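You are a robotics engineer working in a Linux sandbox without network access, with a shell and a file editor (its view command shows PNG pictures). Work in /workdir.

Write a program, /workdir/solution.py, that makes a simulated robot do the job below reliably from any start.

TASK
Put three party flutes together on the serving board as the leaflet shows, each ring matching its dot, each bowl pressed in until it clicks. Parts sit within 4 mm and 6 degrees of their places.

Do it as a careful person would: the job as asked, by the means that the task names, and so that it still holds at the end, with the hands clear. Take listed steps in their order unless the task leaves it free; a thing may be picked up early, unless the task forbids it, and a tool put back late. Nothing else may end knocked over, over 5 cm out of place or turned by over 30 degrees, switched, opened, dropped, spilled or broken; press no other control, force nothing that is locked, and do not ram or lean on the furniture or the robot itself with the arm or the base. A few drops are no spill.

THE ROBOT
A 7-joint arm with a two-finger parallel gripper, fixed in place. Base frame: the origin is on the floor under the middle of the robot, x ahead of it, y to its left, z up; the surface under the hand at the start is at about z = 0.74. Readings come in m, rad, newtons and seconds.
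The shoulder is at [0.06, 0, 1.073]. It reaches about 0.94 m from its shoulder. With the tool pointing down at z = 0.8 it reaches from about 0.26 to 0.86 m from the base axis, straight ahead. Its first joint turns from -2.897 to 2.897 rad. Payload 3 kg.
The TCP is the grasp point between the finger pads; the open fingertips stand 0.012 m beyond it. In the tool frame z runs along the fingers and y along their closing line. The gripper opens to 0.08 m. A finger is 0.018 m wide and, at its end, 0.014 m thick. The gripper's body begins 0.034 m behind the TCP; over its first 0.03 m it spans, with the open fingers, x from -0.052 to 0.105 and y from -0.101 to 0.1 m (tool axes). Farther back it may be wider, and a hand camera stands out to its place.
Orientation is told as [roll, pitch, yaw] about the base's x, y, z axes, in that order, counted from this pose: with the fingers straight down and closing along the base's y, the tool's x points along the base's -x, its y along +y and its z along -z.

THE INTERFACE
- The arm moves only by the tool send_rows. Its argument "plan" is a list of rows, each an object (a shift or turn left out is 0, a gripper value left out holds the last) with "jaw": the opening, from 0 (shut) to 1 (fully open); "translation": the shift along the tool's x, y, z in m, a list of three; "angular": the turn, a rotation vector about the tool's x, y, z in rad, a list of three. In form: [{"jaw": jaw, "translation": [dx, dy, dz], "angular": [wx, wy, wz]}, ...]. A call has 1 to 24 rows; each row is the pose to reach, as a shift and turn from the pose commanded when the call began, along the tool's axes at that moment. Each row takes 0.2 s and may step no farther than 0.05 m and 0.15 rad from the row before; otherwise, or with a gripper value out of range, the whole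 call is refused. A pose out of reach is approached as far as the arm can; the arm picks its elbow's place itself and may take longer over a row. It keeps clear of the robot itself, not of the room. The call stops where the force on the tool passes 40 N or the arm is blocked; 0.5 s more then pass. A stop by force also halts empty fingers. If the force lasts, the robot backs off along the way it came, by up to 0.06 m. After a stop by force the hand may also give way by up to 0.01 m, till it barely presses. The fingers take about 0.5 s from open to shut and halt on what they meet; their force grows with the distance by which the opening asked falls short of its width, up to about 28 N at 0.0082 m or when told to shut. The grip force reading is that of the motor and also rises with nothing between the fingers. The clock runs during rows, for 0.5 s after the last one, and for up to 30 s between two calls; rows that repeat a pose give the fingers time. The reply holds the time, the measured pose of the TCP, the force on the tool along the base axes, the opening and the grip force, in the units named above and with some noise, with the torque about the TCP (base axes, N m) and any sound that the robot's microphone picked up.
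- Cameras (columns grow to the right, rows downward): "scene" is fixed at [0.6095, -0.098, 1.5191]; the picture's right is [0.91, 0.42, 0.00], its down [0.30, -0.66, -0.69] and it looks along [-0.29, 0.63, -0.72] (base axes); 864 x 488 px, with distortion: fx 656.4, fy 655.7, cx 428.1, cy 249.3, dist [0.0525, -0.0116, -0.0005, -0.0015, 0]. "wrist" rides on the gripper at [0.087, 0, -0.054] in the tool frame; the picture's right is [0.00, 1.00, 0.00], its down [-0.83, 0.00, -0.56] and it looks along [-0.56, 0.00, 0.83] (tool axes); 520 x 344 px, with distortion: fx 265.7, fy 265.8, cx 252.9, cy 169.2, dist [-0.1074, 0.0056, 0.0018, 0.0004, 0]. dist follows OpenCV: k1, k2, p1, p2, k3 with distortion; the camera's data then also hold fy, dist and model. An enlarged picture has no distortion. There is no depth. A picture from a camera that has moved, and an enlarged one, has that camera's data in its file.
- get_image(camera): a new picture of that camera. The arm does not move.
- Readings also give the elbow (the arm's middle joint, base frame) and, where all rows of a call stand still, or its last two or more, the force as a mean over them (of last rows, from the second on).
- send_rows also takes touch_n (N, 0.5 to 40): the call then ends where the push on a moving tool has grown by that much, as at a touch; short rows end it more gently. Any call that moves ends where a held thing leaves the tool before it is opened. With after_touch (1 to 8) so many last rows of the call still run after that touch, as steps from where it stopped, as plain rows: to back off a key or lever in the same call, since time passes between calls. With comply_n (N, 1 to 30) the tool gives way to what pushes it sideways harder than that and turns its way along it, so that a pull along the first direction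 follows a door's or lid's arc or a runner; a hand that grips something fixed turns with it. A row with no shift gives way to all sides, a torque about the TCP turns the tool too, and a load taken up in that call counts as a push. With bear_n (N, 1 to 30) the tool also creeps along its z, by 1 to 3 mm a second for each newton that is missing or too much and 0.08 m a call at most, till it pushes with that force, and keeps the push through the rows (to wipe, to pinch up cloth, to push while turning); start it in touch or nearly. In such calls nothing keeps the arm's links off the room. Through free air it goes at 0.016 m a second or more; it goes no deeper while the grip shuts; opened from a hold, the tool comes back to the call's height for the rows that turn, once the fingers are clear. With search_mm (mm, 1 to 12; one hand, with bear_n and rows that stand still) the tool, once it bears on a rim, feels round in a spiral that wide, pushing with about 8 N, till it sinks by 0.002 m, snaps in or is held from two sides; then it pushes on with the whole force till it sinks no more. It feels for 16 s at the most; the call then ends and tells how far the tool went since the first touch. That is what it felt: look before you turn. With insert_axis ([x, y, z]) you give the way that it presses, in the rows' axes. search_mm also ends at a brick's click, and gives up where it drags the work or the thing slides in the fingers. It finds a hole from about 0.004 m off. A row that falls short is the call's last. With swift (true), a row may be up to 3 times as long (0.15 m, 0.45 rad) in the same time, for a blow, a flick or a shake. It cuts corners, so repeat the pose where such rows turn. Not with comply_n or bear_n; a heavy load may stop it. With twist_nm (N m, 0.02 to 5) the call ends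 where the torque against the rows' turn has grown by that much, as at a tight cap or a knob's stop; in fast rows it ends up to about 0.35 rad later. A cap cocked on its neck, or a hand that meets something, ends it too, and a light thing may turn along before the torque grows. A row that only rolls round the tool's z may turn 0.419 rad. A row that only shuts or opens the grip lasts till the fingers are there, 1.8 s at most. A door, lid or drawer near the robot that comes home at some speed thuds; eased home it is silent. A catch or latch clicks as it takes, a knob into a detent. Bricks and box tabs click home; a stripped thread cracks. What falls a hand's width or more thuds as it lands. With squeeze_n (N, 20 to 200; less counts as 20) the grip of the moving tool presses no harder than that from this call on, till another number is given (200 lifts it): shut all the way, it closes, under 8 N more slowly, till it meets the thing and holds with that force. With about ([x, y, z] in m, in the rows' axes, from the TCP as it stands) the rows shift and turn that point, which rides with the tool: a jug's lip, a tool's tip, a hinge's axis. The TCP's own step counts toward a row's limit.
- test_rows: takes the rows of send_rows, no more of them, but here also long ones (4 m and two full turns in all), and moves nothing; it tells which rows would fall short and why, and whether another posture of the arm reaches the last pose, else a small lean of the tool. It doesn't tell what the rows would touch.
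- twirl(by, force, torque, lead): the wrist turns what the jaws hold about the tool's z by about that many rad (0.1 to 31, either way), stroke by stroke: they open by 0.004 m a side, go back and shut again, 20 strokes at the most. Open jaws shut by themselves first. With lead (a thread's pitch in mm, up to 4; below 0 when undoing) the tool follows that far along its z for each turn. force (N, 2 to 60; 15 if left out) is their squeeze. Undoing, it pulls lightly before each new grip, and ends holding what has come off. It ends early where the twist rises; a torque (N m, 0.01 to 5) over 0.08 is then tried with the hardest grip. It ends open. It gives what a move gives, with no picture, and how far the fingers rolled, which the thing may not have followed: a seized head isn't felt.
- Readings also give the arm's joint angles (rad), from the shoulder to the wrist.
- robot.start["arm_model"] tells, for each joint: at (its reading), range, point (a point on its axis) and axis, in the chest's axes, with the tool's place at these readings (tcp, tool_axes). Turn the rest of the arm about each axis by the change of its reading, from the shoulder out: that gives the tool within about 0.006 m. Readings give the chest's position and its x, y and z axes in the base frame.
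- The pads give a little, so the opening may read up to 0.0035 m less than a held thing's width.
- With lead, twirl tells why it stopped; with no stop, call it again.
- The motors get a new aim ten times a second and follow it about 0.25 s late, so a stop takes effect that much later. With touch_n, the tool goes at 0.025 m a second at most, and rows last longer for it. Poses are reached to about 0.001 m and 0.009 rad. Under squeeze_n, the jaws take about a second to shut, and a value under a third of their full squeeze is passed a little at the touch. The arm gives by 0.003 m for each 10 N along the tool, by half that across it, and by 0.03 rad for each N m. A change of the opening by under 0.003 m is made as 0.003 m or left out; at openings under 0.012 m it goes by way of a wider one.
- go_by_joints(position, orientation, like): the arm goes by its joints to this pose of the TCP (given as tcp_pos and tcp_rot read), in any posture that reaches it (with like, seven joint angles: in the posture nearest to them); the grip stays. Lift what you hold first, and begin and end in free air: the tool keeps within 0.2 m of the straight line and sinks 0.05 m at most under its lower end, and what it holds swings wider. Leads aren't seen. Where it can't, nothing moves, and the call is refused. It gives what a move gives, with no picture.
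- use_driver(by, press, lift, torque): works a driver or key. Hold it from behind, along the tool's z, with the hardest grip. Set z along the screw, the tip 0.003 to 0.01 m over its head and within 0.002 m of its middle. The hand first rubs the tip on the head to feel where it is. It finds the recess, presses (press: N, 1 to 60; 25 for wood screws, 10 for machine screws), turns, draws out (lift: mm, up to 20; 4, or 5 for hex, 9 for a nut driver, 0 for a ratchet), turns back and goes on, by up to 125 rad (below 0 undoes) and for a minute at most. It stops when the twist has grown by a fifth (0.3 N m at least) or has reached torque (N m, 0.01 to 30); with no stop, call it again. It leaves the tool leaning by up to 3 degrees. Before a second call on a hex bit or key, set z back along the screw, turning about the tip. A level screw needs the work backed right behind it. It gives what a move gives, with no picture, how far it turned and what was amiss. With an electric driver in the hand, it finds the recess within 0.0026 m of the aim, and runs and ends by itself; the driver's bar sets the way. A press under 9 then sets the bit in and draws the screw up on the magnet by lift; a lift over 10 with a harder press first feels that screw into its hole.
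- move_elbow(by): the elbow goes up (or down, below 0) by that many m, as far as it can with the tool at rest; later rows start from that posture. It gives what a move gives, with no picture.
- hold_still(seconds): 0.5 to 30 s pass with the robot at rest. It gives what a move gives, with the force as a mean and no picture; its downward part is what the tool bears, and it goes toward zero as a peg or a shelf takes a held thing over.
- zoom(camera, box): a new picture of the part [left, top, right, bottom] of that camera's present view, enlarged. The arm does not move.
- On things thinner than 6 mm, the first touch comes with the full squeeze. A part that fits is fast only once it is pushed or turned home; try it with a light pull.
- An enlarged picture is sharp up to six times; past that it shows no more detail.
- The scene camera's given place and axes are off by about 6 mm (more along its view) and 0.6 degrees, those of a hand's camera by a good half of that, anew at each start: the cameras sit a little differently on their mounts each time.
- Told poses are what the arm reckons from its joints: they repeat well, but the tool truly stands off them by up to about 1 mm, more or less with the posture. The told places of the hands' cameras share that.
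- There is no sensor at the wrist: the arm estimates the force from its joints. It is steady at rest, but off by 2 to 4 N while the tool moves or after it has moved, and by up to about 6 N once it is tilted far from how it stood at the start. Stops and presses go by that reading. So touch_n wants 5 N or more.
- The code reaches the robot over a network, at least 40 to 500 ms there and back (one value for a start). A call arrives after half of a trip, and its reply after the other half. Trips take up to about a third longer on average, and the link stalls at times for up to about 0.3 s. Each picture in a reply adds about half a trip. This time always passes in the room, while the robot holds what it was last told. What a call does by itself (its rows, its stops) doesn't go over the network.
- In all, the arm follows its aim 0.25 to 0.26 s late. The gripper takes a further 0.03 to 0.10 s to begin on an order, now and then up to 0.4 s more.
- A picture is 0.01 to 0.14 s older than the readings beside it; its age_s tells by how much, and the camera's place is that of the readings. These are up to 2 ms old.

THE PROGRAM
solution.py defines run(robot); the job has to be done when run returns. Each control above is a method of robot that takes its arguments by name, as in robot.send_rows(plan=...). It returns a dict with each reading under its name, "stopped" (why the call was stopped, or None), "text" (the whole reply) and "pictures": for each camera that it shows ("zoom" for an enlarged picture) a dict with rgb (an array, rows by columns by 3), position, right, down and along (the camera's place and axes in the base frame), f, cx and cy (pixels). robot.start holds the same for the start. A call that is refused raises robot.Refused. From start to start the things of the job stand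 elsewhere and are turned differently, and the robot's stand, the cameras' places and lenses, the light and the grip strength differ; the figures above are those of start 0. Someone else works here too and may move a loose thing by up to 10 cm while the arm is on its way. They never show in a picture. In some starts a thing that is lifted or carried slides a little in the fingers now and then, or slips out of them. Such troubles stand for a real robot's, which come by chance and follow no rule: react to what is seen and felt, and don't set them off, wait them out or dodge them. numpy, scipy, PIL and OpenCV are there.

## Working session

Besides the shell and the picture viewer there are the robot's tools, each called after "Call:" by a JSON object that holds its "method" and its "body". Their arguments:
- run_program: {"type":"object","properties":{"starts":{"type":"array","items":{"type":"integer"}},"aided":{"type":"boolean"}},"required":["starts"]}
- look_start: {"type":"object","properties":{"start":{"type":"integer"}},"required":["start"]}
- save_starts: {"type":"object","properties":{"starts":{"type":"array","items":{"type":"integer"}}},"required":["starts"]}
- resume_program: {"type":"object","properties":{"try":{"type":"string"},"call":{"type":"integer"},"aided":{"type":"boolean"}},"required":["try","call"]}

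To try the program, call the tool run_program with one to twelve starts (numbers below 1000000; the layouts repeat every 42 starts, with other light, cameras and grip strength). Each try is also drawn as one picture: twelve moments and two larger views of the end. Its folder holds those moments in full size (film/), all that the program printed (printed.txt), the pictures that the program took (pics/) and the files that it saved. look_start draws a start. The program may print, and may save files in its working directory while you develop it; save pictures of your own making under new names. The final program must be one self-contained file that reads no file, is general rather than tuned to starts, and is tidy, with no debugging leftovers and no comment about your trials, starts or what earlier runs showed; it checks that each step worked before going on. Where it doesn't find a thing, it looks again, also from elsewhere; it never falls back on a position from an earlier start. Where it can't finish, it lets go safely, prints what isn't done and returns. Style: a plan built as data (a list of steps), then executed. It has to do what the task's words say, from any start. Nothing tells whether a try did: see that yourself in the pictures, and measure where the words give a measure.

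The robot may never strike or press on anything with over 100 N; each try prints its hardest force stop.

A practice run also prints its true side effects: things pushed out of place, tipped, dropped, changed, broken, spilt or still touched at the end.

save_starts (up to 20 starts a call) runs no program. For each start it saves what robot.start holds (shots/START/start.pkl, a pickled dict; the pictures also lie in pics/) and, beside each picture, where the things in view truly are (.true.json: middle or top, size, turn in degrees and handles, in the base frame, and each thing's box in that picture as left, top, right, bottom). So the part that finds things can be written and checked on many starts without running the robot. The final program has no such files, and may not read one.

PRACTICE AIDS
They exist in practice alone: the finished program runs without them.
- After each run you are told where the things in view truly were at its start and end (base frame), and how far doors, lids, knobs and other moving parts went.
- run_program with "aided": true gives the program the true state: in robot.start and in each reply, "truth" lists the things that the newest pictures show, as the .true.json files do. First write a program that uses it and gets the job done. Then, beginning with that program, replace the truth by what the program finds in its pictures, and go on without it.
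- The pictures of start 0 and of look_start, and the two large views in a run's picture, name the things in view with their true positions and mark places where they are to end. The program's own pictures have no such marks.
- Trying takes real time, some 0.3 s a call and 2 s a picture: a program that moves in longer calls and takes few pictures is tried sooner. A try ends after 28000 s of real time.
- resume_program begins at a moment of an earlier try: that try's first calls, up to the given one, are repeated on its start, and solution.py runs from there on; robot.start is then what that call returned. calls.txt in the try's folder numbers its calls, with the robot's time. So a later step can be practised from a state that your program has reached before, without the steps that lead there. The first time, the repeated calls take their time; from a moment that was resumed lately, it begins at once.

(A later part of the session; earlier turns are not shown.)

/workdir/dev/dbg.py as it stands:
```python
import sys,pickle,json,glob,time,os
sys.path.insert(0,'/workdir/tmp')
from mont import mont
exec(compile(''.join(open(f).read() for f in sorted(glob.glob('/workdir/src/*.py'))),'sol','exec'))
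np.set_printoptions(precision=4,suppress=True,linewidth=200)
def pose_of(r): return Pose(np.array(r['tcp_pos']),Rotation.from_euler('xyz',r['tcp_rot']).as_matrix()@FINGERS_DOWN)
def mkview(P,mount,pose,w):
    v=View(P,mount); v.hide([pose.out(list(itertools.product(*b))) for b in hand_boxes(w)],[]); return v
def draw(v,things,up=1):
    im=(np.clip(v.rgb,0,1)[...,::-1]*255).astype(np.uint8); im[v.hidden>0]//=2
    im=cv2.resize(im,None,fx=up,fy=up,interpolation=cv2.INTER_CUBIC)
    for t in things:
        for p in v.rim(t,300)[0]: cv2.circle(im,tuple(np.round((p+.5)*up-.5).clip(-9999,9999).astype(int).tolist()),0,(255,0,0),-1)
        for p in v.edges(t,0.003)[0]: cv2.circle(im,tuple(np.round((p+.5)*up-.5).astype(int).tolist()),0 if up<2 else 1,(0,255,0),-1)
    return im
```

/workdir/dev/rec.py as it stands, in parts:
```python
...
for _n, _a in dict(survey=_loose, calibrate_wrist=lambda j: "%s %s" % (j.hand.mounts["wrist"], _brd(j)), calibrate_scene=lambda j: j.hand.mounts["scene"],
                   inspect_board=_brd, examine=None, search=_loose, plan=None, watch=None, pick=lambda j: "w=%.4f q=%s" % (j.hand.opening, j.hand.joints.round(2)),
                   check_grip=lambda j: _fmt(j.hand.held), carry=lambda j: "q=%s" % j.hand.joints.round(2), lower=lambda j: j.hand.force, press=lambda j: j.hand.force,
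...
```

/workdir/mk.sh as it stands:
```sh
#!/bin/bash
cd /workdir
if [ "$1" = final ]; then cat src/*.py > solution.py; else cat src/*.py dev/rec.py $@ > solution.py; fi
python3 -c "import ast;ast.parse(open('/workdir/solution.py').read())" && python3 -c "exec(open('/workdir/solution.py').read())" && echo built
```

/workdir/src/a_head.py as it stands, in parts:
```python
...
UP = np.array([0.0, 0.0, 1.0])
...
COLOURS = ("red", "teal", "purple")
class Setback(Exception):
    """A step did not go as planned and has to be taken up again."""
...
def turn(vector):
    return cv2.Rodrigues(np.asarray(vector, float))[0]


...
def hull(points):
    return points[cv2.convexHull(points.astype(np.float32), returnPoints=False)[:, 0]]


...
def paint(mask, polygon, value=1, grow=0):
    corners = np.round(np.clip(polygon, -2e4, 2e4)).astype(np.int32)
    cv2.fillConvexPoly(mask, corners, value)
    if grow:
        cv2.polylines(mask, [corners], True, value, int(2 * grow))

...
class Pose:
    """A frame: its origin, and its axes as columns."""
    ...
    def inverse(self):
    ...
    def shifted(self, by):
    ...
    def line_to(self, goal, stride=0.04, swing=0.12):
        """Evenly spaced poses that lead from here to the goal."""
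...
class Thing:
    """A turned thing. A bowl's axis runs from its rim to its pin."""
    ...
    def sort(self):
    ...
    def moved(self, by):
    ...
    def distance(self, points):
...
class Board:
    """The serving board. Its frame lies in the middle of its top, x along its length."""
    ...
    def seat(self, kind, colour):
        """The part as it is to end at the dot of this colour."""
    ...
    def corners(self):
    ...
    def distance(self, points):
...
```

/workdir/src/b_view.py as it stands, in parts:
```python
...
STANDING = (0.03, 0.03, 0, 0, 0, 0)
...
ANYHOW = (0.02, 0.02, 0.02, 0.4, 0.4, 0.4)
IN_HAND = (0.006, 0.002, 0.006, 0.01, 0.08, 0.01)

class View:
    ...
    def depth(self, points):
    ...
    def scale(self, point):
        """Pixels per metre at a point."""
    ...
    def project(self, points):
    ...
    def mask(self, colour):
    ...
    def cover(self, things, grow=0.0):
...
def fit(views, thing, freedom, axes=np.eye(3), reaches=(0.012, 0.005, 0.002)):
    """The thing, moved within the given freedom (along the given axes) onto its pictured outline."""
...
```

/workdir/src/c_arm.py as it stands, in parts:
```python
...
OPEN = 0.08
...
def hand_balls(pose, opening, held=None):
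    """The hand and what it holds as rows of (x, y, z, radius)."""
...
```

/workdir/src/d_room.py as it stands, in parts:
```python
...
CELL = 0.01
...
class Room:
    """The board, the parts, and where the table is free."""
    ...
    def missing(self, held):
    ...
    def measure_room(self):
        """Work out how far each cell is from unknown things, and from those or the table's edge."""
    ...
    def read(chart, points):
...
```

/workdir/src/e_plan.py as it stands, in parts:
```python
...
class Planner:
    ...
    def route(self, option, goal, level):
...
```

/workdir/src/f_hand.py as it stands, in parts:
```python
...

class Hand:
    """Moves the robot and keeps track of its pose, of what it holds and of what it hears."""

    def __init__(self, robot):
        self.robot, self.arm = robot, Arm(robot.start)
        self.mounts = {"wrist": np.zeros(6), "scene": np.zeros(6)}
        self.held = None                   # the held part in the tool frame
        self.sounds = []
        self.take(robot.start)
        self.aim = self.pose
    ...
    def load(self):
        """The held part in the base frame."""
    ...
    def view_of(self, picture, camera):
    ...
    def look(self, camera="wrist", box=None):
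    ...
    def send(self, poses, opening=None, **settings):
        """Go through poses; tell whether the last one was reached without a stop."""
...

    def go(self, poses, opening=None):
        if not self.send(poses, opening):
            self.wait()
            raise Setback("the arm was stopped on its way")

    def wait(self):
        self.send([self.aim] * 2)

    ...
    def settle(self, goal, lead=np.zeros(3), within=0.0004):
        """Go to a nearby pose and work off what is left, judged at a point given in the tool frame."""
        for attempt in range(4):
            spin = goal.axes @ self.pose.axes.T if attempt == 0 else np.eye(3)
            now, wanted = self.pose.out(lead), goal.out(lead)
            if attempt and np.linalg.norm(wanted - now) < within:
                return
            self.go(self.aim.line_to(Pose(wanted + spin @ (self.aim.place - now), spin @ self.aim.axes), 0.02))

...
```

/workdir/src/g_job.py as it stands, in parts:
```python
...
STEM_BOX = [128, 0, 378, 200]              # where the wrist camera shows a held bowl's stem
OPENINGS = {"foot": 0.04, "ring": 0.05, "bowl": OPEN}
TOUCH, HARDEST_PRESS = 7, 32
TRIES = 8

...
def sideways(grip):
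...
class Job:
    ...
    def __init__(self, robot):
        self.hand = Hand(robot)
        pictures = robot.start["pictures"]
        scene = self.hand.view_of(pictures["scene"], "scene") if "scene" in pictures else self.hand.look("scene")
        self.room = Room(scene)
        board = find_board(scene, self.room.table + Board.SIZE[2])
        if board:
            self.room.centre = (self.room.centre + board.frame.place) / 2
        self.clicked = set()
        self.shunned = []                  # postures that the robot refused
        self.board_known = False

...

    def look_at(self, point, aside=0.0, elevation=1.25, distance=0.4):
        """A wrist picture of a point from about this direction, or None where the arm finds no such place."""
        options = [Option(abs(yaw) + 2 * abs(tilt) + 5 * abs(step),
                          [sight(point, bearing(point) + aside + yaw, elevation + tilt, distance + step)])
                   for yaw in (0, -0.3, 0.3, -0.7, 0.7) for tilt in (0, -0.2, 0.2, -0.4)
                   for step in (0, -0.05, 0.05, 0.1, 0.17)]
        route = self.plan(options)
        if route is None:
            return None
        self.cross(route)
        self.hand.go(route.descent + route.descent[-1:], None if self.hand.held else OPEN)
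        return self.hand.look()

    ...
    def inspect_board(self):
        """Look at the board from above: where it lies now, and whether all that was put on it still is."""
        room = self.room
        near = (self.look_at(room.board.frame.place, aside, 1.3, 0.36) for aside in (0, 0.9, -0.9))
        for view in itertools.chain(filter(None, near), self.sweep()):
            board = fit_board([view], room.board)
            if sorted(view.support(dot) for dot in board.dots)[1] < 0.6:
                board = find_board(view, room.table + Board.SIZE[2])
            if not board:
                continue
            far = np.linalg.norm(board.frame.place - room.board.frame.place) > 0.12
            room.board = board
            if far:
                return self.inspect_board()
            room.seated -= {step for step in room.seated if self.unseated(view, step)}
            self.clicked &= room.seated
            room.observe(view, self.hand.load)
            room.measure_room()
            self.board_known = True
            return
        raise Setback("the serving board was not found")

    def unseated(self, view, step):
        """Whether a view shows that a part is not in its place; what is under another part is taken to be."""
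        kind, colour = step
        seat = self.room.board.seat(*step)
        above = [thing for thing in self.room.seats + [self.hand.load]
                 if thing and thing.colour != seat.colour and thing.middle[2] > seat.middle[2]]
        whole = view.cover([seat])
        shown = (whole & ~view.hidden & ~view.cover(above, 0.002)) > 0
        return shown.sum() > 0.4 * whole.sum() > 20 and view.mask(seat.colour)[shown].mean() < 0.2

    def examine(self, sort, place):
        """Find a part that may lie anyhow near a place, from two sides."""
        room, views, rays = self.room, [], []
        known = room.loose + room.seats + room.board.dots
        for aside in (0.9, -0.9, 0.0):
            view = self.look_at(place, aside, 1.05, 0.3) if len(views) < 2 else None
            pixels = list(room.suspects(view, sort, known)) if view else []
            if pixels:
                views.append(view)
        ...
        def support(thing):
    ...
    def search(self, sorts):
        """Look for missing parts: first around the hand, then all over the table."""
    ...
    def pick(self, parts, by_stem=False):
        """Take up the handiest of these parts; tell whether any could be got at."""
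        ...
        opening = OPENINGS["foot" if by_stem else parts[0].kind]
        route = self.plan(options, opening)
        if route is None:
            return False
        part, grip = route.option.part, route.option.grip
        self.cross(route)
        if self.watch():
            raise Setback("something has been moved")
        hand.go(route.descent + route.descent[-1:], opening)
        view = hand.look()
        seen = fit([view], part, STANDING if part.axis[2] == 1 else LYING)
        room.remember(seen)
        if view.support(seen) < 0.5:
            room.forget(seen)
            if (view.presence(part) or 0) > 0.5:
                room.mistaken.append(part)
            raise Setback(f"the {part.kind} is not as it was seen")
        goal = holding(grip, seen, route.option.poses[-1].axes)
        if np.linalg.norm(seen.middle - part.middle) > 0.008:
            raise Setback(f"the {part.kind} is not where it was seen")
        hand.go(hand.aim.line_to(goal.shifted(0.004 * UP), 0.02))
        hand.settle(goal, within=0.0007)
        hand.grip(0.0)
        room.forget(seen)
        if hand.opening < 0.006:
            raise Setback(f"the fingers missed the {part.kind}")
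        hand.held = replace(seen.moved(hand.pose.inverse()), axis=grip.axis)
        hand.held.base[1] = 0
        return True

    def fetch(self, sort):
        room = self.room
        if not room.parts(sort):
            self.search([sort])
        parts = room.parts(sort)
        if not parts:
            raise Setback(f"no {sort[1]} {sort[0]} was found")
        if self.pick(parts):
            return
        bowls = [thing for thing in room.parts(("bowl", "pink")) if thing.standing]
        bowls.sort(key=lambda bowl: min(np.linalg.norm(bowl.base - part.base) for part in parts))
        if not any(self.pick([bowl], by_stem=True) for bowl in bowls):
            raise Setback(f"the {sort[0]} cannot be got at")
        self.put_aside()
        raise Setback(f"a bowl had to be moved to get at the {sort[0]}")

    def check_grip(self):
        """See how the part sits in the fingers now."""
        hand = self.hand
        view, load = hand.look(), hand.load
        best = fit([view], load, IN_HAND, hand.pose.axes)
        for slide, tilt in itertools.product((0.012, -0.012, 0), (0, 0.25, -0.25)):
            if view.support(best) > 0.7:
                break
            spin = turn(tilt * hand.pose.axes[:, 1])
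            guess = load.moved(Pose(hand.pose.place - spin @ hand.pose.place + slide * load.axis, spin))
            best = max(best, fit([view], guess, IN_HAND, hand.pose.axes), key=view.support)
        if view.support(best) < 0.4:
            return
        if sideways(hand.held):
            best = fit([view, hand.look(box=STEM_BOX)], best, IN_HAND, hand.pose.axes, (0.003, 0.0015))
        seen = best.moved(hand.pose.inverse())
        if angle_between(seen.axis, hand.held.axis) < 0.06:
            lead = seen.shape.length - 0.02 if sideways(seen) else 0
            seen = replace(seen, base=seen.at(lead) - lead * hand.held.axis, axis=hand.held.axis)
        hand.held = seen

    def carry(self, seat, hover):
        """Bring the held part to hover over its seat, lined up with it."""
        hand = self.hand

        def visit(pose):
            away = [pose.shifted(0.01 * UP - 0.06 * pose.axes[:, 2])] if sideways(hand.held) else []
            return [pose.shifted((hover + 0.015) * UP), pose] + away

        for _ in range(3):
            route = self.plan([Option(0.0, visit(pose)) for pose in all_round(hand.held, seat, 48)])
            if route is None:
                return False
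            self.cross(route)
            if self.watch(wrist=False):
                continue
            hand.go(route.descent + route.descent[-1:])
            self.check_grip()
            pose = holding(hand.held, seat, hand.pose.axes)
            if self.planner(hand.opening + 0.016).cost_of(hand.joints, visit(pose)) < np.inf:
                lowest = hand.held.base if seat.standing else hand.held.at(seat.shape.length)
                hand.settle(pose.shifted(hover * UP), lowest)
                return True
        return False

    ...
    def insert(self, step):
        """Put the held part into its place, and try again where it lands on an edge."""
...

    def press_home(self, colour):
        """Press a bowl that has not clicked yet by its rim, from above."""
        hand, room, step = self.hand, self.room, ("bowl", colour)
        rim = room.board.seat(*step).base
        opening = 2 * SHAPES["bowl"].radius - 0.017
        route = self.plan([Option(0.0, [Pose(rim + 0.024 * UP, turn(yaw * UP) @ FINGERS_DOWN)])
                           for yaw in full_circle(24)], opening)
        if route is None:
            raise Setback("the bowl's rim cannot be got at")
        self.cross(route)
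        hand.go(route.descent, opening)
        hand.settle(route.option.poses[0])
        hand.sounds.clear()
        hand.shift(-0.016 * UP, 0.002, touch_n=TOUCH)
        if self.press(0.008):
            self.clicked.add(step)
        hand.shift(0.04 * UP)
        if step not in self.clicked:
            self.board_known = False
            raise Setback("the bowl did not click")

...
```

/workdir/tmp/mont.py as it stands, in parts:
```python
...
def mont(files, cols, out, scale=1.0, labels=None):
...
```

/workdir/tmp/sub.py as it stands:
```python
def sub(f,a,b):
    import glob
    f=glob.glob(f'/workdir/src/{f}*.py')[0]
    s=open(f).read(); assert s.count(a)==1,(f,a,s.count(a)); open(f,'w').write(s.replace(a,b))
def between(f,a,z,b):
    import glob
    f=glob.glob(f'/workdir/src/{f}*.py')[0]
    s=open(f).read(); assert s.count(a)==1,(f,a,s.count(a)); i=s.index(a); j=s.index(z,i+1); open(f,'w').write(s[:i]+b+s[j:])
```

```bash
cd /workdir && head -120 runs/012_start5/printed.txt | cut -c1-230
```

```text
   #0-0 t=0 cpu=0.0 plan([100]) -> Route(joints=True n=11 z=[-0.32  0.04 -0.95]) 
   #4-4 t=4 cpu=0.0 plan([100]) -> Route(joints=False n=5 z=[-0.3  -0.12 -0.95]) 
   #7-7 t=8 cpu=0.0 plan([100]) -> Route(joints=True n=7 z=[-0.21 -0.25 -0.95]) 
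   #10-10 t=12 cpu=0.0 plan([100]) -> Route(joints=False n=15 z=[-0.09  0.09 -0.99]) 
   #13-13 t=17 cpu=0.0 plan([100]) -> Route(joints=False n=15 z=[ 0.02  0.01 -1.  ]) 
   #16-16 t=22 cpu=0.0 plan([100]) -> Route(joints=False n=11 z=[ 0.14 -0.34 -0.93]) 
   #20-20 t=28 cpu=0.0 plan([100]) -> Route(joints=False n=21 z=[ 0.03  0.01 -1.  ]) 
   #10-24 t=35 cpu=1.3 calibrate_wrist() -> None [ 0.0031 -0.0047  0.0013 -0.0019 -0.0001 -0.0094] board [0.4202 0.2602 0.7571] 77.27 ('red', 'teal', 'purple')
   #24-25 t=35 cpu=0.3 calibrate_scene() -> None [-0.0023 -0.0059 -0.0141  0.0063 -0.0029  0.0001]
   #0-26 t=35 cpu=4.8 survey() -> None 
        bowl/pink@[ 0.6298 -0.2055  0.7391]^[0. 0. 1.]
        ring/red@[ 0.4447 -0.2758  0.7391]^[0. 0. 1.]
        bowl/pink@[ 0.5059 -0.1258  0.7391]^[0. 0. 1.]
        bowl/pink@[ 0.6918 -0.0003  0.7391]^[0. 0. 1.]
        foot/gold@[0.6759 0.2021 0.7391]^[0. 0. 1.]
        foot/gold@[0.6173 0.3084 0.7391]^[0. 0. 1.]
        foot/gold@[0.7566 0.3192 0.7391]^[0. 0. 1.]
        ring/teal@[0.6723 0.1137 0.7391]^[0. 0. 1.]
        ring/purple@[0.5723 0.059  0.7391]^[0. 0. 1.]
   #26-26 t=35 cpu=0.8 plan([504], 0.0400) -> Route(joints=False n=7 z=[ 0. -0. -1.]) 
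   #28-30 t=42 cpu=0.4 watch() -> False 
   #26-35 t=47 cpu=1.3 pick([3 foot]) -> True w=0.0155 q=[ 0.55  0.73 -0.04  1.85  0.04  0.56 -2.4 ]
   #35-35 t=47 cpu=0.1 plan([48]) -> Route(joints=False n=6 z=[ 0.  0. -1.]) 
   #37-38 t=50 cpu=0.1 watch() -> False 
   #39-40 t=51 cpu=0.1 check_grip() -> None foot/gold@[ 0.0007 -0.0003  0.0258]^[ 0.  0. -1.]
   #35-44 t=54 cpu=0.3 carry(foot/gold@[0.4293 0.3484 0.7511]^[0. 0. 1.], 0.0100) -> True q=[ 0.72  0.44  0.03  2.35 -0.03  0.36 -2.37]
   #44-45 t=56 cpu=0.0 lower(foot/gold@[0.4293 0.3484 0.7511]^[0. 0. 1.], 0.0010) -> -0.0004 [0.9 2.1 1.7]
   #26-48 t=58 fit_part(foot, purple) RAISED
put the foot at the purple dot: the foot does not sit in its place
   #48-48 t=58 cpu=0.5 plan([336], 0.0400) -> Route(joints=False n=7 z=[ 0. -0. -1.]) 
   #50-52 t=62 cpu=0.4 watch() -> False 
   #48-57 t=68 cpu=1.1 pick([2 foot]) -> True w=0.0159 q=[ 0.44  0.76 -0.13  1.8   0.16  0.59 -2.14]
   #57-57 t=68 cpu=0.1 plan([48]) -> Route(joints=False n=6 z=[ 0. -0. -1.]) 
   #59-60 t=72 cpu=0.2 watch() -> False 
   #61-62 t=73 cpu=0.4 check_grip() -> None foot/gold@[-0.      0.0004  0.026 ]^[-0.067 -0.001 -0.998]
      #63 stop=stopped in row 2: the force on the tool passed its limit at 80 N (the readings are from after the stop); the commanded pose is now the measured one heard=None F=[-0.5, -2.0, 2.9]
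   #57-64 t=76 carry(foot/gold@[0.4293 0.3484 0.7511]^[0. 0. 1.], 0.0100) RAISED
   #48-64 t=76 fit_part(foot, purple) RAISED
put the foot at the purple dot: the arm was stopped on its way
   #64-64 t=76 cpu=0.1 plan([48]) -> Route(joints=False n=1 z=[-0.06  0.02 -1.  ]) 
   #66-67 t=78 cpu=0.2 watch() -> False 
   #68-69 t=79 cpu=0.4 check_grip() -> None foot/gold@[-0.0002  0.0003  0.0219]^[-0.067 -0.001 -0.998]
      #70 stop=stopped in row 2: the force on the tool passed its limit at 59 N (the readings are from after the stop); the commanded pose is now the measured one heard=None F=[-1.0, -2.3, 6.7]
   #64-71 t=82 carry(foot/gold@[0.4293 0.3484 0.7511]^[0. 0. 1.], 0.0100) RAISED
   #64-71 t=82 fit_part(foot, purple) RAISED
put the foot at the purple dot: the arm was stopped on its way
   #71-71 t=82 cpu=0.1 plan([48]) -> Route(joints=False n=1 z=[-0.06  0.02 -1.  ]) 
   #73-74 t=83 cpu=0.2 watch() -> False 
   #75-76 t=85 cpu=0.4 check_grip() -> None foot/gold@[0.0003 0.0002 0.0222]^[-0.067 -0.001 -0.998]
      #77 stop=stopped in row 2: the force on the tool passed its limit at 68 N (the readings are from after the stop); the commanded pose is now the measured one heard=None F=[1.1, 1.8, -0.9]
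   #71-78 t=87 carry(foot/gold@[0.4293 0.3484 0.7511]^[0. 0. 1.], 0.0100) RAISED
   #71-78 t=87 fit_part(foot, purple) RAISED
put the foot at the purple dot: the arm was stopped on its way
   #78-78 t=87 cpu=0.1 plan([48]) -> Route(joints=False n=1 z=[-0.06  0.02 -1.  ]) 
   #80-81 t=89 cpu=0.2 watch() -> False 
   #82-83 t=90 cpu=0.4 check_grip() -> None foot/gold@[0.0004 0.0004 0.022 ]^[-0.067 -0.001 -0.998]
      #84 stop=stopped in row 2: the force on the tool passed its limit at 48 N (the readings are from after the stop); the commanded pose is now the measured one heard=None F=[1.0, 0.3, 4.3]
   #78-85 t=93 carry(foot/gold@[0.4293 0.3484 0.7511]^[0. 0. 1.], 0.0100) RAISED
   #78-85 t=93 fit_part(foot, purple) RAISED
put the foot at the purple dot: the arm was stopped on its way
   #85-85 t=93 cpu=0.1 plan([48]) -> Route(joints=False n=1 z=[-0.06  0.02 -1.  ]) 
   #87-88 t=94 cpu=0.2 watch() -> False 
   #89-90 t=96 cpu=0.4 check_grip() -> None foot/gold@[0.0005 0.     0.0224]^[-0.067 -0.001 -0.998]
      #91 stop=stopped in row 2: the force on the tool passed its limit at 66 N (the readings are from after the stop); the commanded pose is now the measured one heard=None F=[-0.8, 1.0, 0.9]
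   #85-92 t=98 carry(foot/gold@[0.4293 0.3484 0.7511]^[0. 0. 1.], 0.0100) RAISED
   #85-92 t=98 fit_part(foot, purple) RAISED
put the foot at the purple dot: the arm was stopped on its way
   #92-92 t=98 cpu=0.1 plan([48]) -> Route(joints=False n=1 z=[-0.06  0.02 -1.  ]) 
   #94-95 t=100 cpu=0.2 watch() -> False 
   #96-97 t=101 cpu=0.4 check_grip() -> None foot/gold@[0.0005 0.0003 0.0221]^[-0.067 -0.001 -0.998]
      #98 stop=stopped in row 2: the force on the tool passed its limit at 49 N (the readings are from after the stop); the commanded pose is now the measured one heard=None F=[0.8, 0.1, 4.4]
   #92-99 t=104 carry(foot/gold@[0.4293 0.3484 0.7511]^[0. 0. 1.], 0.0100) RAISED
   #92-99 t=104 fit_part(foot, purple) RAISED
put the foot at the purple dot: the arm was stopped on its way
   #99-99 t=104 cpu=0.1 plan([48]) -> Route(joints=False n=1 z=[-0.06  0.02 -1.  ]) 
   #101-102 t=106 cpu=0.2 watch() -> False 
   #103-104 t=107 cpu=0.4 check_grip() -> None foot/gold@[0.0003 0.0004 0.0224]^[-0.067 -0.001 -0.998]
      #105 stop=stopped in row 2: the force on the tool passed its limit at 59 N (the readings are from after the stop); the commanded pose is now the measured one heard=None F=[-2.9, -1.4, 7.2]
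   #99-106 t=109 carry(foot/gold@[0.4293 0.3484 0.7511]^[0. 0. 1.], 0.0100) RAISED
   #99-106 t=109 fit_part(foot, purple) RAISED
put the foot at the purple dot: the arm was stopped on its way
   #106-106 t=109 cpu=0.1 plan([48]) -> Route(joints=False n=3 z=[-0.06  0.02 -1.  ]) 
   #108-109 t=111 cpu=0.2 watch() -> False 
   #110-111 t=113 cpu=0.1 check_grip() -> None foot/gold@[-0.      0.0005  0.022 ]^[-0.067 -0.001 -0.998]
   #106-112 t=114 cpu=0.4 carry(foot/gold@[0.4099 0.2625 0.7511]^[0. 0. 1.], 0.0100) -> True q=[ 0.52  0.34  0.11  2.55  0.07  0.29 -2.23]
      #113 stop=stopped in row 4: the force on the tool changed by as much as was asked; the commanded pose now lies on the row's line, as far along as the tool got heard=None F=[-1.1, -1.3, 0.9]
   #112-113 t=115 cpu=0.0 lower(foot/gold@[0.4099 0.2625 0.7511]^[0. 0. 1.], 0.0010) -> 0.0010 [-1.1 -1.3  0.9]
   #106-116 t=118 fit_part(foot, teal) RAISED
put the foot at the teal dot: the foot does not sit in its place
   #116-116 t=118 cpu=0.3 plan([168], 0.0400) -> Route(joints=False n=16 z=[ 0. -0. -1.]) 
   #118-120 t=124 cpu=0.6 watch() -> False 
   #116-128 t=132 cpu=1.0 pick([1 foot]) -> True w=0.0155 q=[ 0.41  1.12  0.03  1.11 -0.03  0.92 -2.44]
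   #128-128 t=132 cpu=0.2 plan([48]) -> Route(joints=False n=17 z=[ 0. -0. -1.]) 
   #130-131 t=137 cpu=0.2 watch() -> False 
   #132-133 t=138 cpu=0.5 check_grip() -> None foot/gold@[-0.0001  0.      0.0249]^[-0.092  0.001 -0.996]
      #134 stop=stopped in row 2: the force on the tool passed its limit at 81 N (the readings are from after the stop); the commanded pose is now the measured one heard=None F=[1.4, -1.1, 1.7]
   #128-135 t=140 carry(foot/gold@[0.4099 0.2625 0.7511]^[0. 0. 1.], 0.0100) RAISED
   #116-135 t=140 fit_part(foot, teal) RAISED
put the foot at the teal dot: the arm was stopped on its way
   #135-135 t=140 cpu=0.1 plan([48]) -> Route(joints=False n=2 z=[-0.09  0.01 -1.  ]) 
   #137-138 t=142 cpu=0.2 watch() -> False 
   #139-140 t=144 cpu=0.5 check_grip() -> None foot/gold@[-0.0005 -0.      0.0225]^[-0.092  0.001 -0.996]
      #141 stop=stopped in row 2: the force on the tool passed its limit at 69 N (the readings are from after the stop); the commanded pose is now the measured one heard=None F=[1.3, -1.8, -0.9]
   #135-142 t=146 carry(foot/gold@[0.4099 0.2625 0.7511]^[0. 0. 1.], 0.0100) RAISED
   #135-142 t=146 fit_part(foot, teal) RAISED
put the foot at the teal dot: the arm was stopped on its way
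   #142-142 t=146 cpu=0.1 plan([48]) -> Route(joints=False n=1 z=[-0.09  0.01 -1.  ]) 
   #144-145 t=148 cpu=0.2 watch() -> False 
   #146-147 t=149 cpu=0.4 check_grip() -> None foot/gold@[0.0001 0.0001 0.0223]^[-0.092  0.001 -0.996]
      #148 stop=stopped in row 2: the force on the tool passed its limit at 70 N (the readings are from after the stop); the commanded pose is now the measured one heard=None F=[0.9, -0.6, -0.1]
   #142-149 t=152 carry(foot/gold@[0.4099 0.2625 0.7511]^[0. 0. 1.], 0.0100) RAISED
   #142-149 t=152 fit_part(foot, teal) RAISED
put the foot at the teal dot: the arm was stopped on its way
   #149-149 t=152 cpu=0.1 plan([48]) -> Route(joints=False n=1 z=[-0.09  0.01 -1.  ]) 
   #151-152 t=153 cpu=0.2 watch() -> False 
   #153-154 t=154 cpu=0.4 check_grip() -> None foot/gold@[0.0003 0.0001 0.0222]^[-0.092  0.001 -0.996]
      #155 stop=stopped in row 2: the force on the tool passed its limit at 75 N (the readings are from after the stop); the commanded pose is now the measured one heard=None F=[-3.3, -2.0, 21.3]
   #149-156 t=157 carry(foot/gold@[0.4099 0.2625 0.7511]^[0. 0. 1.], 0.0100) RAISED
   #149-156 t=157 fit_part(foot, teal) RAISED
put the foot at the teal dot: the arm was stopped on its way
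```

View /workdir/runs/012_start5/film.png

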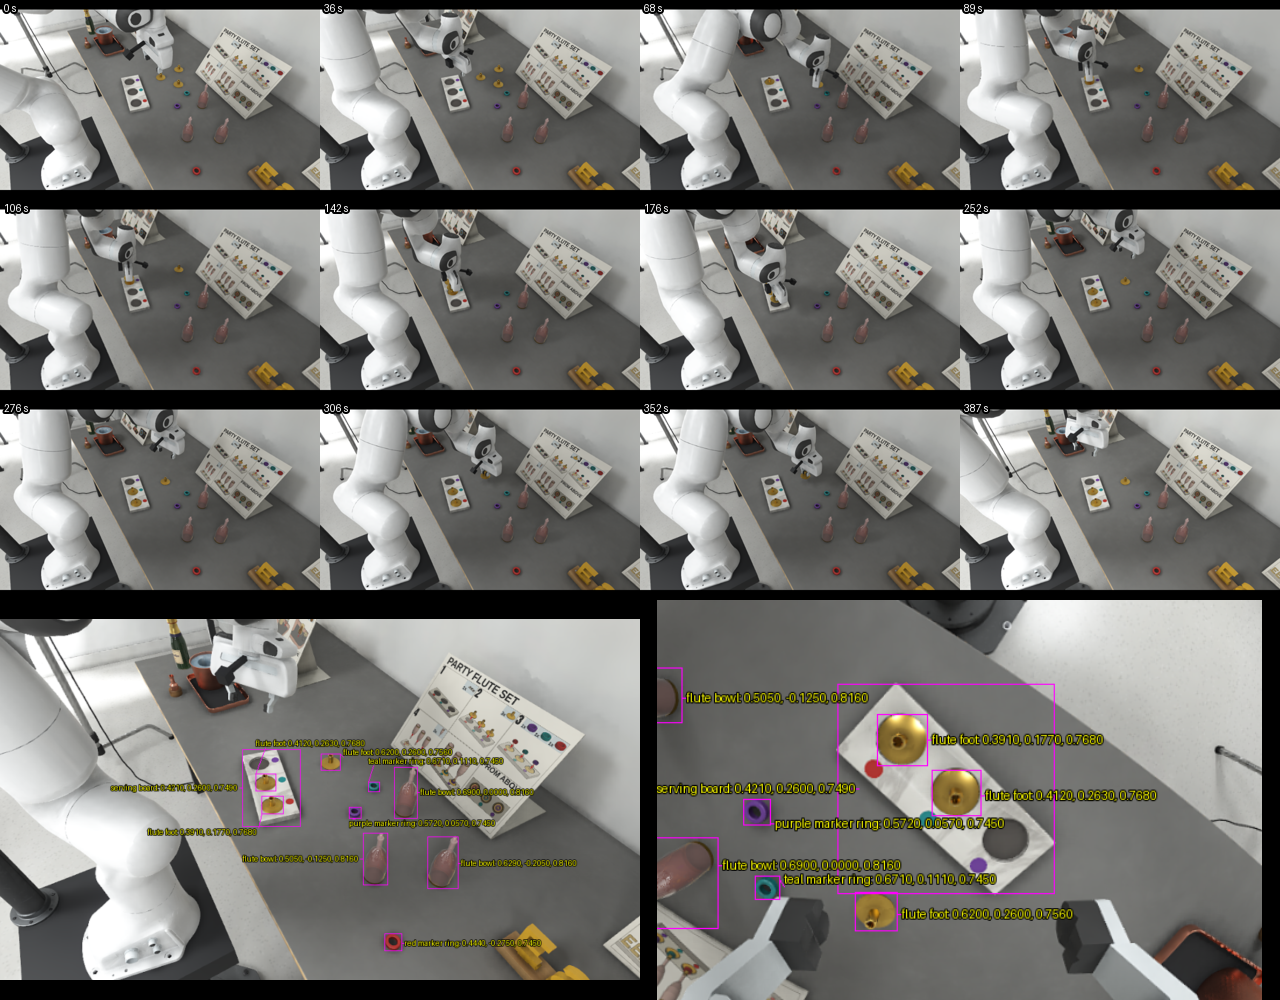

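```bash
cd /workdir && cat >> dev/dbg.py <<'EOF'
class Log:
    def __init__(s,run):
        s.dir=sorted(glob.glob(f'/workdir/runs/{run}'))[-1]; s.L=pickle.load(open(s.dir+'/log.pkl','rb'))
        class R: start=s.L[0][1]
        s.R=R; s.views={e[1]:e for e in s.L if e[0]=='view'}; s.calls={e[1]:e for e in s.L if e[0]=='call'}
    def hand(s,n):
        _,_,cam,P,st=s.views[n]; h=Hand(s.R); h.pose=h.aim=Pose(*st['pose']); h.joints=st['joints']; h.opening=st['opening']; h.mounts=st['mounts']
        if st['room'] and st['room']['held']: h.held=Thing(*st['room']['held'])
        return h
    def view(s,n):
        _,_,cam,P,st=s.views[n]; P=dict(P,rgb=cv2.imdecode(P['rgb'],1)); return s.hand(n).view_of(P,cam)
    def room(s,n):
        st=s.views[n][4]['room']; r=Room(s.view(min(k for k in s.views if s.views[k][2]=='scene')))
        r.loose=[Thing(*t) for t in st['loose']]; r.seated=st['seated']; r.table=st['table']; r.centre=st['centre']
        r.board=st['board'] and Board(Pose(*st['board'][:2]),st['board'][2]); r.bare=np.unpackbits(st['bare'])[:r.bare.size].reshape(r.bare.shape)>0
        r.measure_room(); return r
    def truth(s,n): return s.views[n][4]['truth']
def mapim(room):
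    im=np.zeros((*room.bare.shape,3),np.uint8); im[room.to_clutter>0]=(90,60,60); im[room.bare]=150
    for x in room.loose: cv2.circle(im,tuple(((x.base[:2]+1.3)/CELL).round().astype(int).tolist()),2,{'foot':(0,200,255),'ring':(255,0,0),'bowl':(0,0,255)}[x.kind],-1)
    if room.board: paint(im,hull((room.board.corners()[:,:2]+1.3)/CELL),(255,255,255))
    return cv2.resize(im[::-1][:220,70:],None,fx=2,fy=2,interpolation=cv2.INTER_NEAREST)
EOF
cat > tmp/t5.py <<'EOF'
exec(open('dev/dbg.py').read())
L=Log('012_start5'); ims=[]
for n,c in ((48,'purple'),(116,'teal')):
    v=L.view(n); r=L.room(n); seat=r.board.seat('foot',c); s=fit([v],seat,ANYHOW); s2=fit([v],seat,STANDING)
    print(s.base-seat.base,s.axis,v.support(s),'|',s2.base-seat.base,v.support(s2),v.support(seat))
    ims+= [draw(v,[s],2)[100:700,250:900],draw(v,[s2],2)[100:700,250:900]]
for n in (40,62):
    v=L.view(n); h=L.hand(n); s=fit([v],h.load,IN_HAND,h.pose.axes); print(s.moved(h.pose.inverse()),v.support(s),h.held,v.support(h.load))
    ims.append(draw(v,[s],2)[100:700,250:900])
mont(ims,3,'tmp/m1.png')
EOF
python3 tmp/t5.py
```

```text
[ 0.0026 -0.0001  0.007 ] [-0.0351  0.002   0.9994] 0.7676767676767676 | [-0.0014  0.0016  0.    ] 0.4791666666666667 0.25
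[ 0.0023 -0.0006  0.0061] [-0.0286  0.0161  0.9995] 0.7821782178217822 | [-0.0011  0.002   0.    ] 0.5353535353535354 0.1414141414141414
Thing(kind='foot', colour='gold', base=array([ 0.0007, -0.0003,  0.0258]), axis=array([-0.0026,  0.0071, -1.    ])) 0.819672131147541 Thing(kind='foot', colour='gold', base=array([0.    , 0.    , 0.0249]), axis=array([ 0.,  0., -1.])) 0.3
Thing(kind='foot', colour='gold', base=array([0.0003, 0.0004, 0.026 ]), axis=array([-0.0933, -0.0012, -0.9956])) 0.5833333333333334 Thing(kind='foot', colour='gold', base=array([-0.    ,  0.    ,  0.0254]), axis=array([ 0.,  0., -1.])) 0.5737704918032787
```

View /workdir/tmp/m1.png

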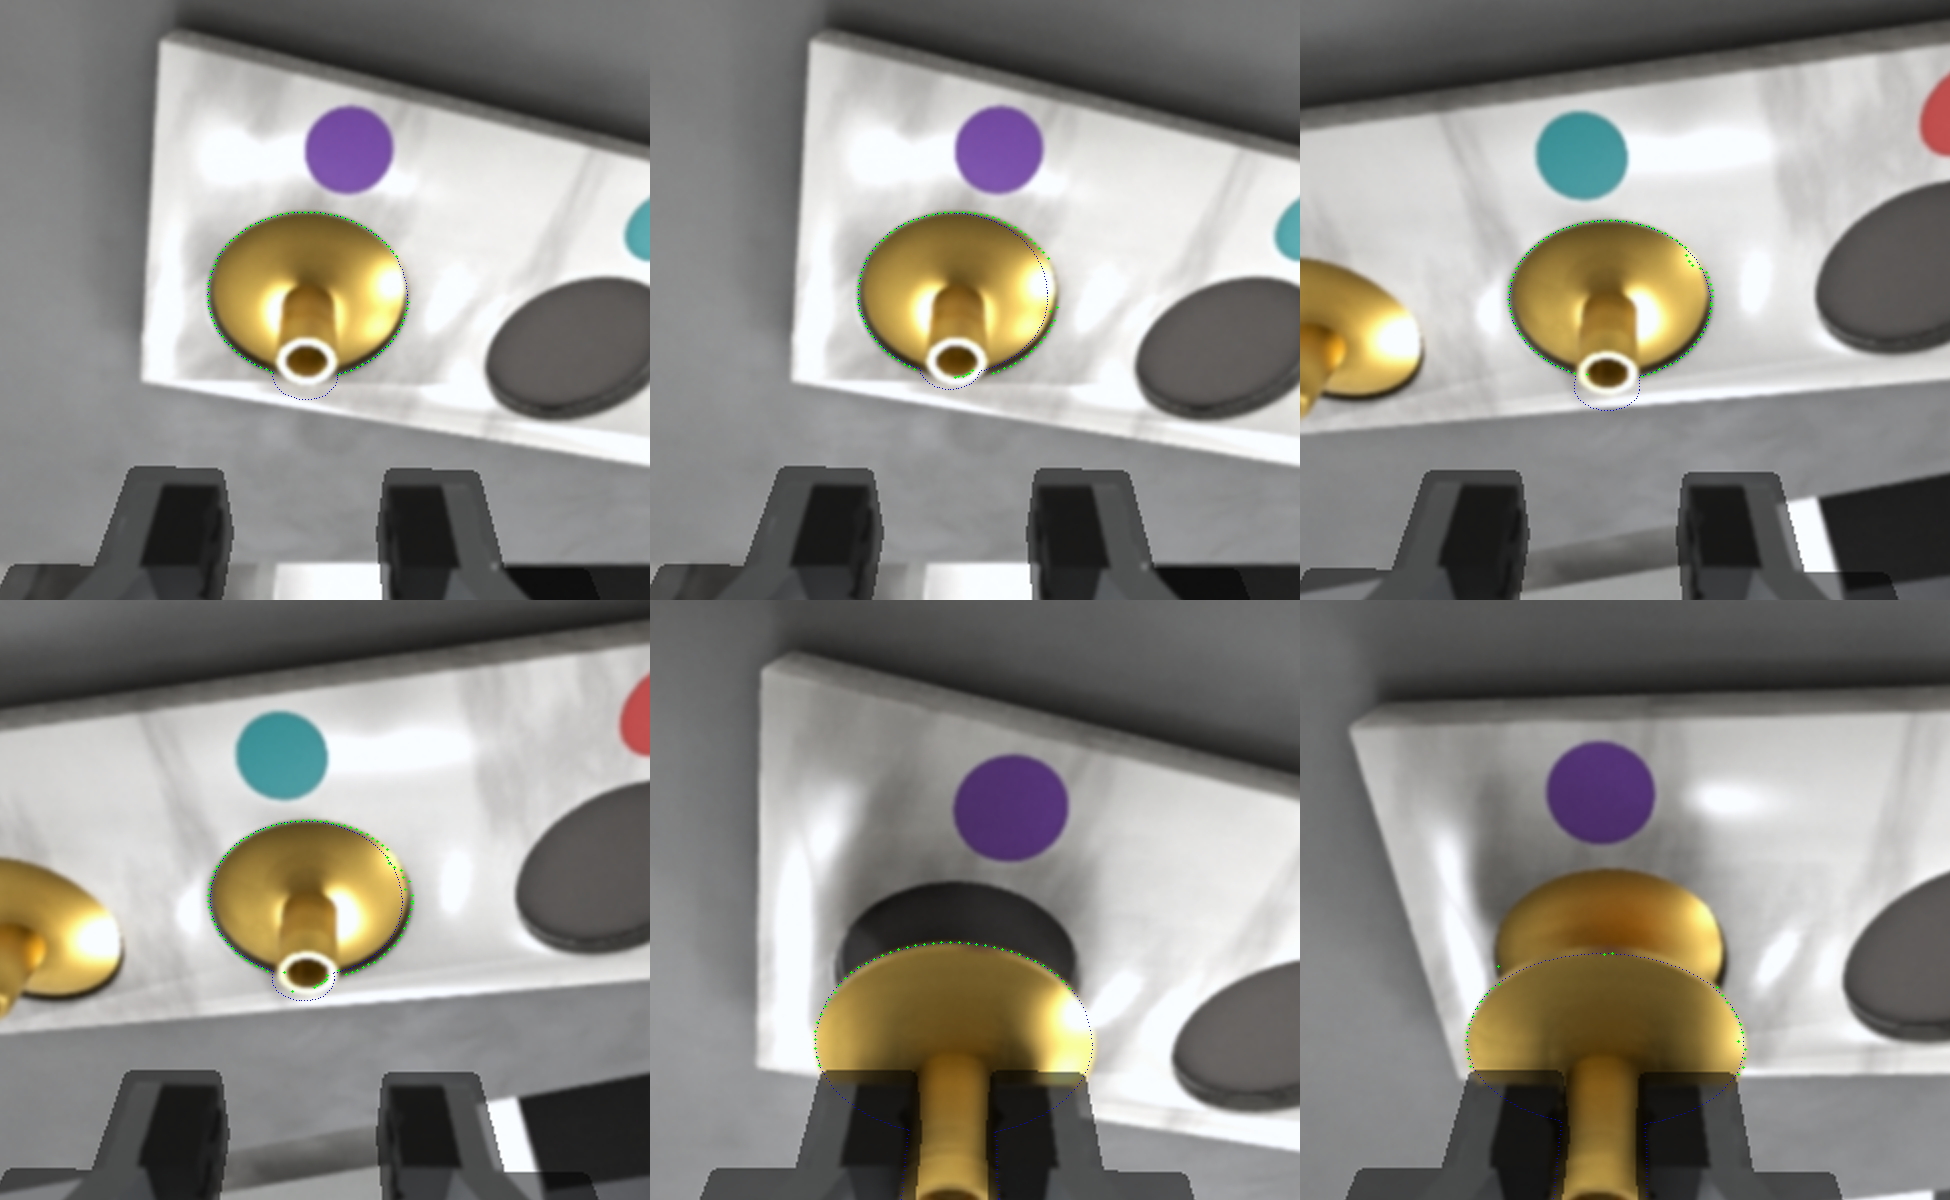

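```bash
cd /workdir && cat > tmp/p1.py <<'EOF'
import sys; sys.path.insert(0,'tmp')
from sub import *
between('f_','    def go(self, poses, opening=None):','    def wait(self):','''    def go(self, poses, opening=None, **settings):
        if not self.send(poses, opening, **settings):
            self.wait()
            raise Setback("the arm was stopped on its way")

    def creep(self, poses):
        """Go slowly, and come back a little from anything that is met."""
        start = self.aim
        if not self.send(poses, touch_n=KNOCK):
            self.send(self.aim.line_to(start, 0.01)[:1])
            raise Setback("the hand met something on its way")

''')
sub('f_','''            self.go(self.aim.line_to(Pose(wanted''','''            self.creep(self.aim.line_to(Pose(wanted''')
sub('f_','''class Hand:
''','''TOUCH, KNOCK, HARDEST_PRESS = 7, 14, 32


class Hand:
''')
sub('g_','TOUCH, HARDEST_PRESS = 7, 32\n','')
sub('g_','''    def look_at(self''','''    def descend(self, route, opening=None):
        """Come down at the end of a route, slowly where the hand is low, and come to rest."""
        hand = self.hand
        high = [pose for pose in route.descent
                if hand_balls(pose, hand.opening, hand.held)[:, 2].min() > self.room.table + 0.06]
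        hand.go(high or [hand.aim], opening)
        hand.creep(route.descent[len(high):])

    def look_at(self''')
sub('g_','''        self.hand.go(route.descent + route.descent[-1:], None if self.hand.held else OPEN)''','''        self.descend(route, None if self.hand.held else OPEN)''')
sub('g_','''        hand.go(route.descent + route.descent[-1:], opening)''','''        self.descend(route, opening)''')
sub('g_','''            hand.go(route.descent + route.descent[-1:])''','''            self.descend(route)''')
sub('g_','''        hand.go(route.descent, opening)''','''        self.descend(route, opening)''')
sub('g_','''        hand.go(high or [hand.aim], opening)''','''        hand.go(high + (high[-1:] or [hand.aim]), opening)''')
sub('g_','''        hand.go(hand.aim.line_to(goal.shifted(0.004 * UP), 0.02))''','''        hand.creep(hand.aim.line_to(goal.shifted(0.002 * UP), 0.02))''')
sub('g_','''            room.seated -= {step for step in room.seated if self.unseated(view, step)}
            self.clicked &= room.seated
''','''            for step in itertools.product(("bowl", "ring", "foot"), COLOURS):
                verdict = self.sits(view, step)
                if verdict is not None:
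                    room.seated = room.seated | {step} if verdict else room.seated - {step}
            self.clicked &= room.seated
''')
between('g_','    def unseated(self, view, step):','    def examine(self','''    def sits(self, view, step):
        """True where a view shows a part in its place, False where it shows the place empty, else None."""
        seat = self.room.board.seat(*step)
        before = [thing for thing in self.room.seats + self.room.loose + [self.hand.load]
                  if thing and view.depth(thing.middle) < view.depth(seat.middle) - 0.002]
        whole = view.cover([seat])
        shown = (whole & ~view.hidden & ~view.cover(before, 0.001)) > 0
        if not shown.sum() > 0.3 * whole.sum() > 20:
            return None
        if view.mask(seat.colour)[shown].mean() < 0.15:
            return False
        seen = fit([view], seat, ANYHOW)
        aside = np.linalg.norm(view.project(seen.middle) - view.project(seat.middle)) / view.scale(seat.middle)
        near = aside < 0.003 and np.linalg.norm(seen.middle - seat.middle) < 0.08 * view.depth(seat.middle)
        return True if near and view.support(seen) > 0.4 else None

''')
between('g_','''        view = hand.look()
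        seen = fit([view], seat, ANYHOW)
        if view.support''','    def press_home','''        if not self.sits(hand.look(), step):
            room.seated.discard(step)
            self.board_known = False
            raise Setback(f"the {kind} was not seen in its place")

''')
between('g_','    def fetch(self, sort):','        if self.pick(parts):','''    def fetch(self, sort):
        """Take up a part of this sort, first one that has strayed onto the board."""
        room = self.room
        if room.missing(None) not in ([], self.lost) or not room.parts(sort):
            self.search(room.missing(None))
            self.lost = room.missing(None)
        parts = room.parts(sort)
        parts = [part for part in parts if room.board.distance(part.base) < 0.005 or not part.standing] or parts
        if not parts:
            self.board_known = False
            raise Setback(f"no {sort[1]} {sort[0]} was found")
''')
sub('g_','''        self.shunned = [] ''','''        self.lost = []                     # sorts of which the last search left some missing
        self.shunned = [] ''')
between('g_','''        best = fit([view], load, IN_HAND, hand.pose.axes)''','    def carry(self','''        freedom = SLID
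        best = fit([view], load, freedom, hand.pose.axes)
        for slide, tilt in itertools.product((0, 0.012, -0.012), (0, 0.25, -0.25)):
            if view.support(best) > 0.72:
                break
            spin = turn(tilt * hand.pose.axes[:, 1])
            guess = load.moved(Pose(hand.pose.place - spin @ hand.pose.place + slide * load.axis, spin))
            other = fit([view], guess, SWUNG, hand.pose.axes)
            if view.support(other) > view.support(best) + 0.1:
                best, freedom = other, SWUNG
        if view.support(best) < 0.4:
            return
        if sideways(hand.held):
            best = fit([view, hand.look(box=STEM_BOX)], best, freedom, hand.pose.axes, (0.003, 0.0015))
        hand.held = best.moved(hand.pose.inverse())

''')
sub('b_','IN_HAND = (0.006, 0.002, 0.006, 0.01, 0.08, 0.01)','SLID = (0.006, 0.002, 0.006, 0, 0, 0)\nSWUNG = (0.006, 0.002, 0.006, 0, 0.1, 0)')
sub('g_','''            away = [pose.shifted(0.01 * UP - 0.06 * pose.axes[:, 2])] if sideways(hand.held) else []
            return [pose.shifted((hover + 0.015) * UP), pose] + away''','''            away = [pose.shifted(rise * UP - 0.06 * pose.axes[:, 2]) for rise in (0.01, 0.1) if sideways(hand.held)]
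            return [pose.shifted((hover + 0.015) * UP), pose] + away''')
EOF
python3 tmp/p1.py && sed -i 's/examine=None,/examine=None, sits=None,/' dev/rec.py && ./mk.sh
```

```text
built
```

Call:
{"method": "run_program", "body": {"starts": [5]}}

```text
start 5: the program ran to its end; ended at 395 s after 308 calls; force stops 0; side effects: none; picture: runs/013_start5/film.png
truly, at the start (base frame, m): serving board middle [0.42, 0.26, 0.749], turned 77.0 degrees; flute foot middle [0.754, 0.318, 0.756], turned 87.0 degrees; red marker ring middle [0.444, -0.275, 0.745], turned 173.0 degrees; flute foot middle [0.674, 0.201, 0.756], turned 16.0 degrees; teal marker ring middle [0.671, 0.111, 0.745], turned 162.0 degrees; flute foot middle [0.616, 0.307, 0.756], turned -30.0 degrees; purple marker ring middle [0.572, 0.057, 0.745], turned 50.0 degrees; flute bowl middle [0.505, -0.125, 0.816], turned -75.0 degrees; flute bowl middle [0.629, -0.205, 0.816], turned -51.0 degrees; flute bowl middle [0.69, 0.0, 0.816], turned -68.0 degrees
truly, at the end (base frame, m): serving board middle [0.42, 0.26, 0.749], turned 77.0 degrees; flute foot middle [0.391, 0.178, 0.768], turned 50.0 degrees; red marker ring middle [0.391, 0.177, 0.765], turned -82.0 degrees; flute foot middle [0.41, 0.264, 0.768], turned -4.0 degrees; teal marker ring middle [0.41, 0.263, 0.765], turned -107.0 degrees; flute foot middle [0.431, 0.349, 0.768], turned -14.0 degrees; purple marker ring middle [0.43, 0.349, 0.765], turned 81.0 degrees; flute bowl middle [0.431, 0.349, 0.848], turned -96.0 degrees; flute bowl middle [0.41, 0.264, 0.848], turned -159.0 degrees; flute bowl middle [0.391, 0.178, 0.848], turned -134.0 degrees
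ue 
   #205-238 t=302 cpu=1.5 fit_part(bowl, purple) -> None 
   #238-238 t=302 cpu=0.3 plan([96], 0.0800) -> Route(joints=True n=30 z=[ 0.92  0.38 -0.  ]) 
   #243-245 t=311 cpu=0.2 watch() -> False 
   #238-253 t=323 cpu=0.6 pick([2 bowl]) -> True w=0.0429 q=[-0.86  0.82  0.22  2.09  2.    1.32  0.16]
   #253-253 t=323 cpu=0.5 plan([48]) -> Route(joints=True n=34 z=[-0.61  0.79  0.  ]) 
   #259-260 t=333 cpu=0.1 watch() -> False 
   #262-264 t=337 cpu=0.1 check_grip() -> None bowl/pink@[-0.0575  0.001   0.0029]^[ 1.  0. -0.]
   #253-265 t=338 cpu=0.7 carry(bowl/pink@[0.4101 0.2628 0.9242]^[-0. -0. -1.], 0.0160) -> True q=[-0.16  0.61  0.34  2.19  1.    1.6  -2.73]
      #266 stop=stopped in row 6: the force on the tool changed by as much as was asked; the commanded pose now lies on the row's line, as far along as the tool got heard=None F=[-1.0, 0.8, 2.3]
   #265-266 t=340 cpu=0.0 lower(bowl/pink@[0.4101 0.2628 0.9242]^[-0. -0. -1.], 0.0010) -> 0.0019 [-1.   0.8  2.3]
      #270 stop=None heard=snap F=[-3.0, -0.6, 20.8]
   #266-271 t=344 cpu=0.0 press(0.0039) -> True [-1.1 -0.1  3.9]
   #274-274 t=347 cpu=0.0 sits(view, ('bowl', 'teal')) -> True 
   #238-274 t=347 cpu=1.5 fit_part(bowl, teal) -> None 
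   #274-274 t=347 cpu=0.2 plan([48], 0.0800) -> Route(joints=False n=34 z=[ 0.71  0.71 -0.  ]) 
   #277-279 t=357 cpu=0.3 watch() -> False 
   #274-287 t=368 cpu=0.5 pick([1 bowl]) -> True w=0.0437 q=[-0.38  0.84  0.1   2.    2.01  1.36  0.24]
   #287-287 t=368 cpu=0.4 plan([48]) -> Route(joints=False n=35 z=[-0.38  0.92  0.  ]) 
   #290-291 t=378 cpu=0.1 watch() -> False 
   #293-295 t=380 cpu=0.1 check_grip() -> None bowl/pink@[-0.0573  0.0008  0.0035]^[ 1.  0. -0.]
   #287-298 t=384 cpu=0.6 carry(bowl/pink@[0.3903 0.177  0.9242]^[-0. -0. -1.], 0.0160) -> True q=[-0.22  0.47  0.15  2.42  1.09  1.63 -2.89]
      #299 stop=stopped in row 6: the force on the tool changed by as much as was asked; the commanded pose now lies on the row's line, as far along as the tool got heard=None F=[-1.8, -1.5, 3.5]
   #298-299 t=386 cpu=0.0 lower(bowl/pink@[0.3903 0.177  0.9242]^[-0. -0. -1.], 0.0010) -> 0.0015 [-1.8 -1.5  3.5]
      #303 stop=None heard=snap F=[-3.3, -2.6, 21.5]
   #299-304 t=390 cpu=0.0 press(0.0035) -> True [-1.5 -0.3  5.8]
   #307-307 t=392 cpu=0.1 sits(view, ('bowl', 'red')) -> True 
   #274-307 t=392 cpu=1.2 fit_part(bowl, red) -> None 
   #307-308 t=395 cpu=0.0 stand_clear() -> None 
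The three flutes are put together.
END calls=308 clock=395 cpu=36
```

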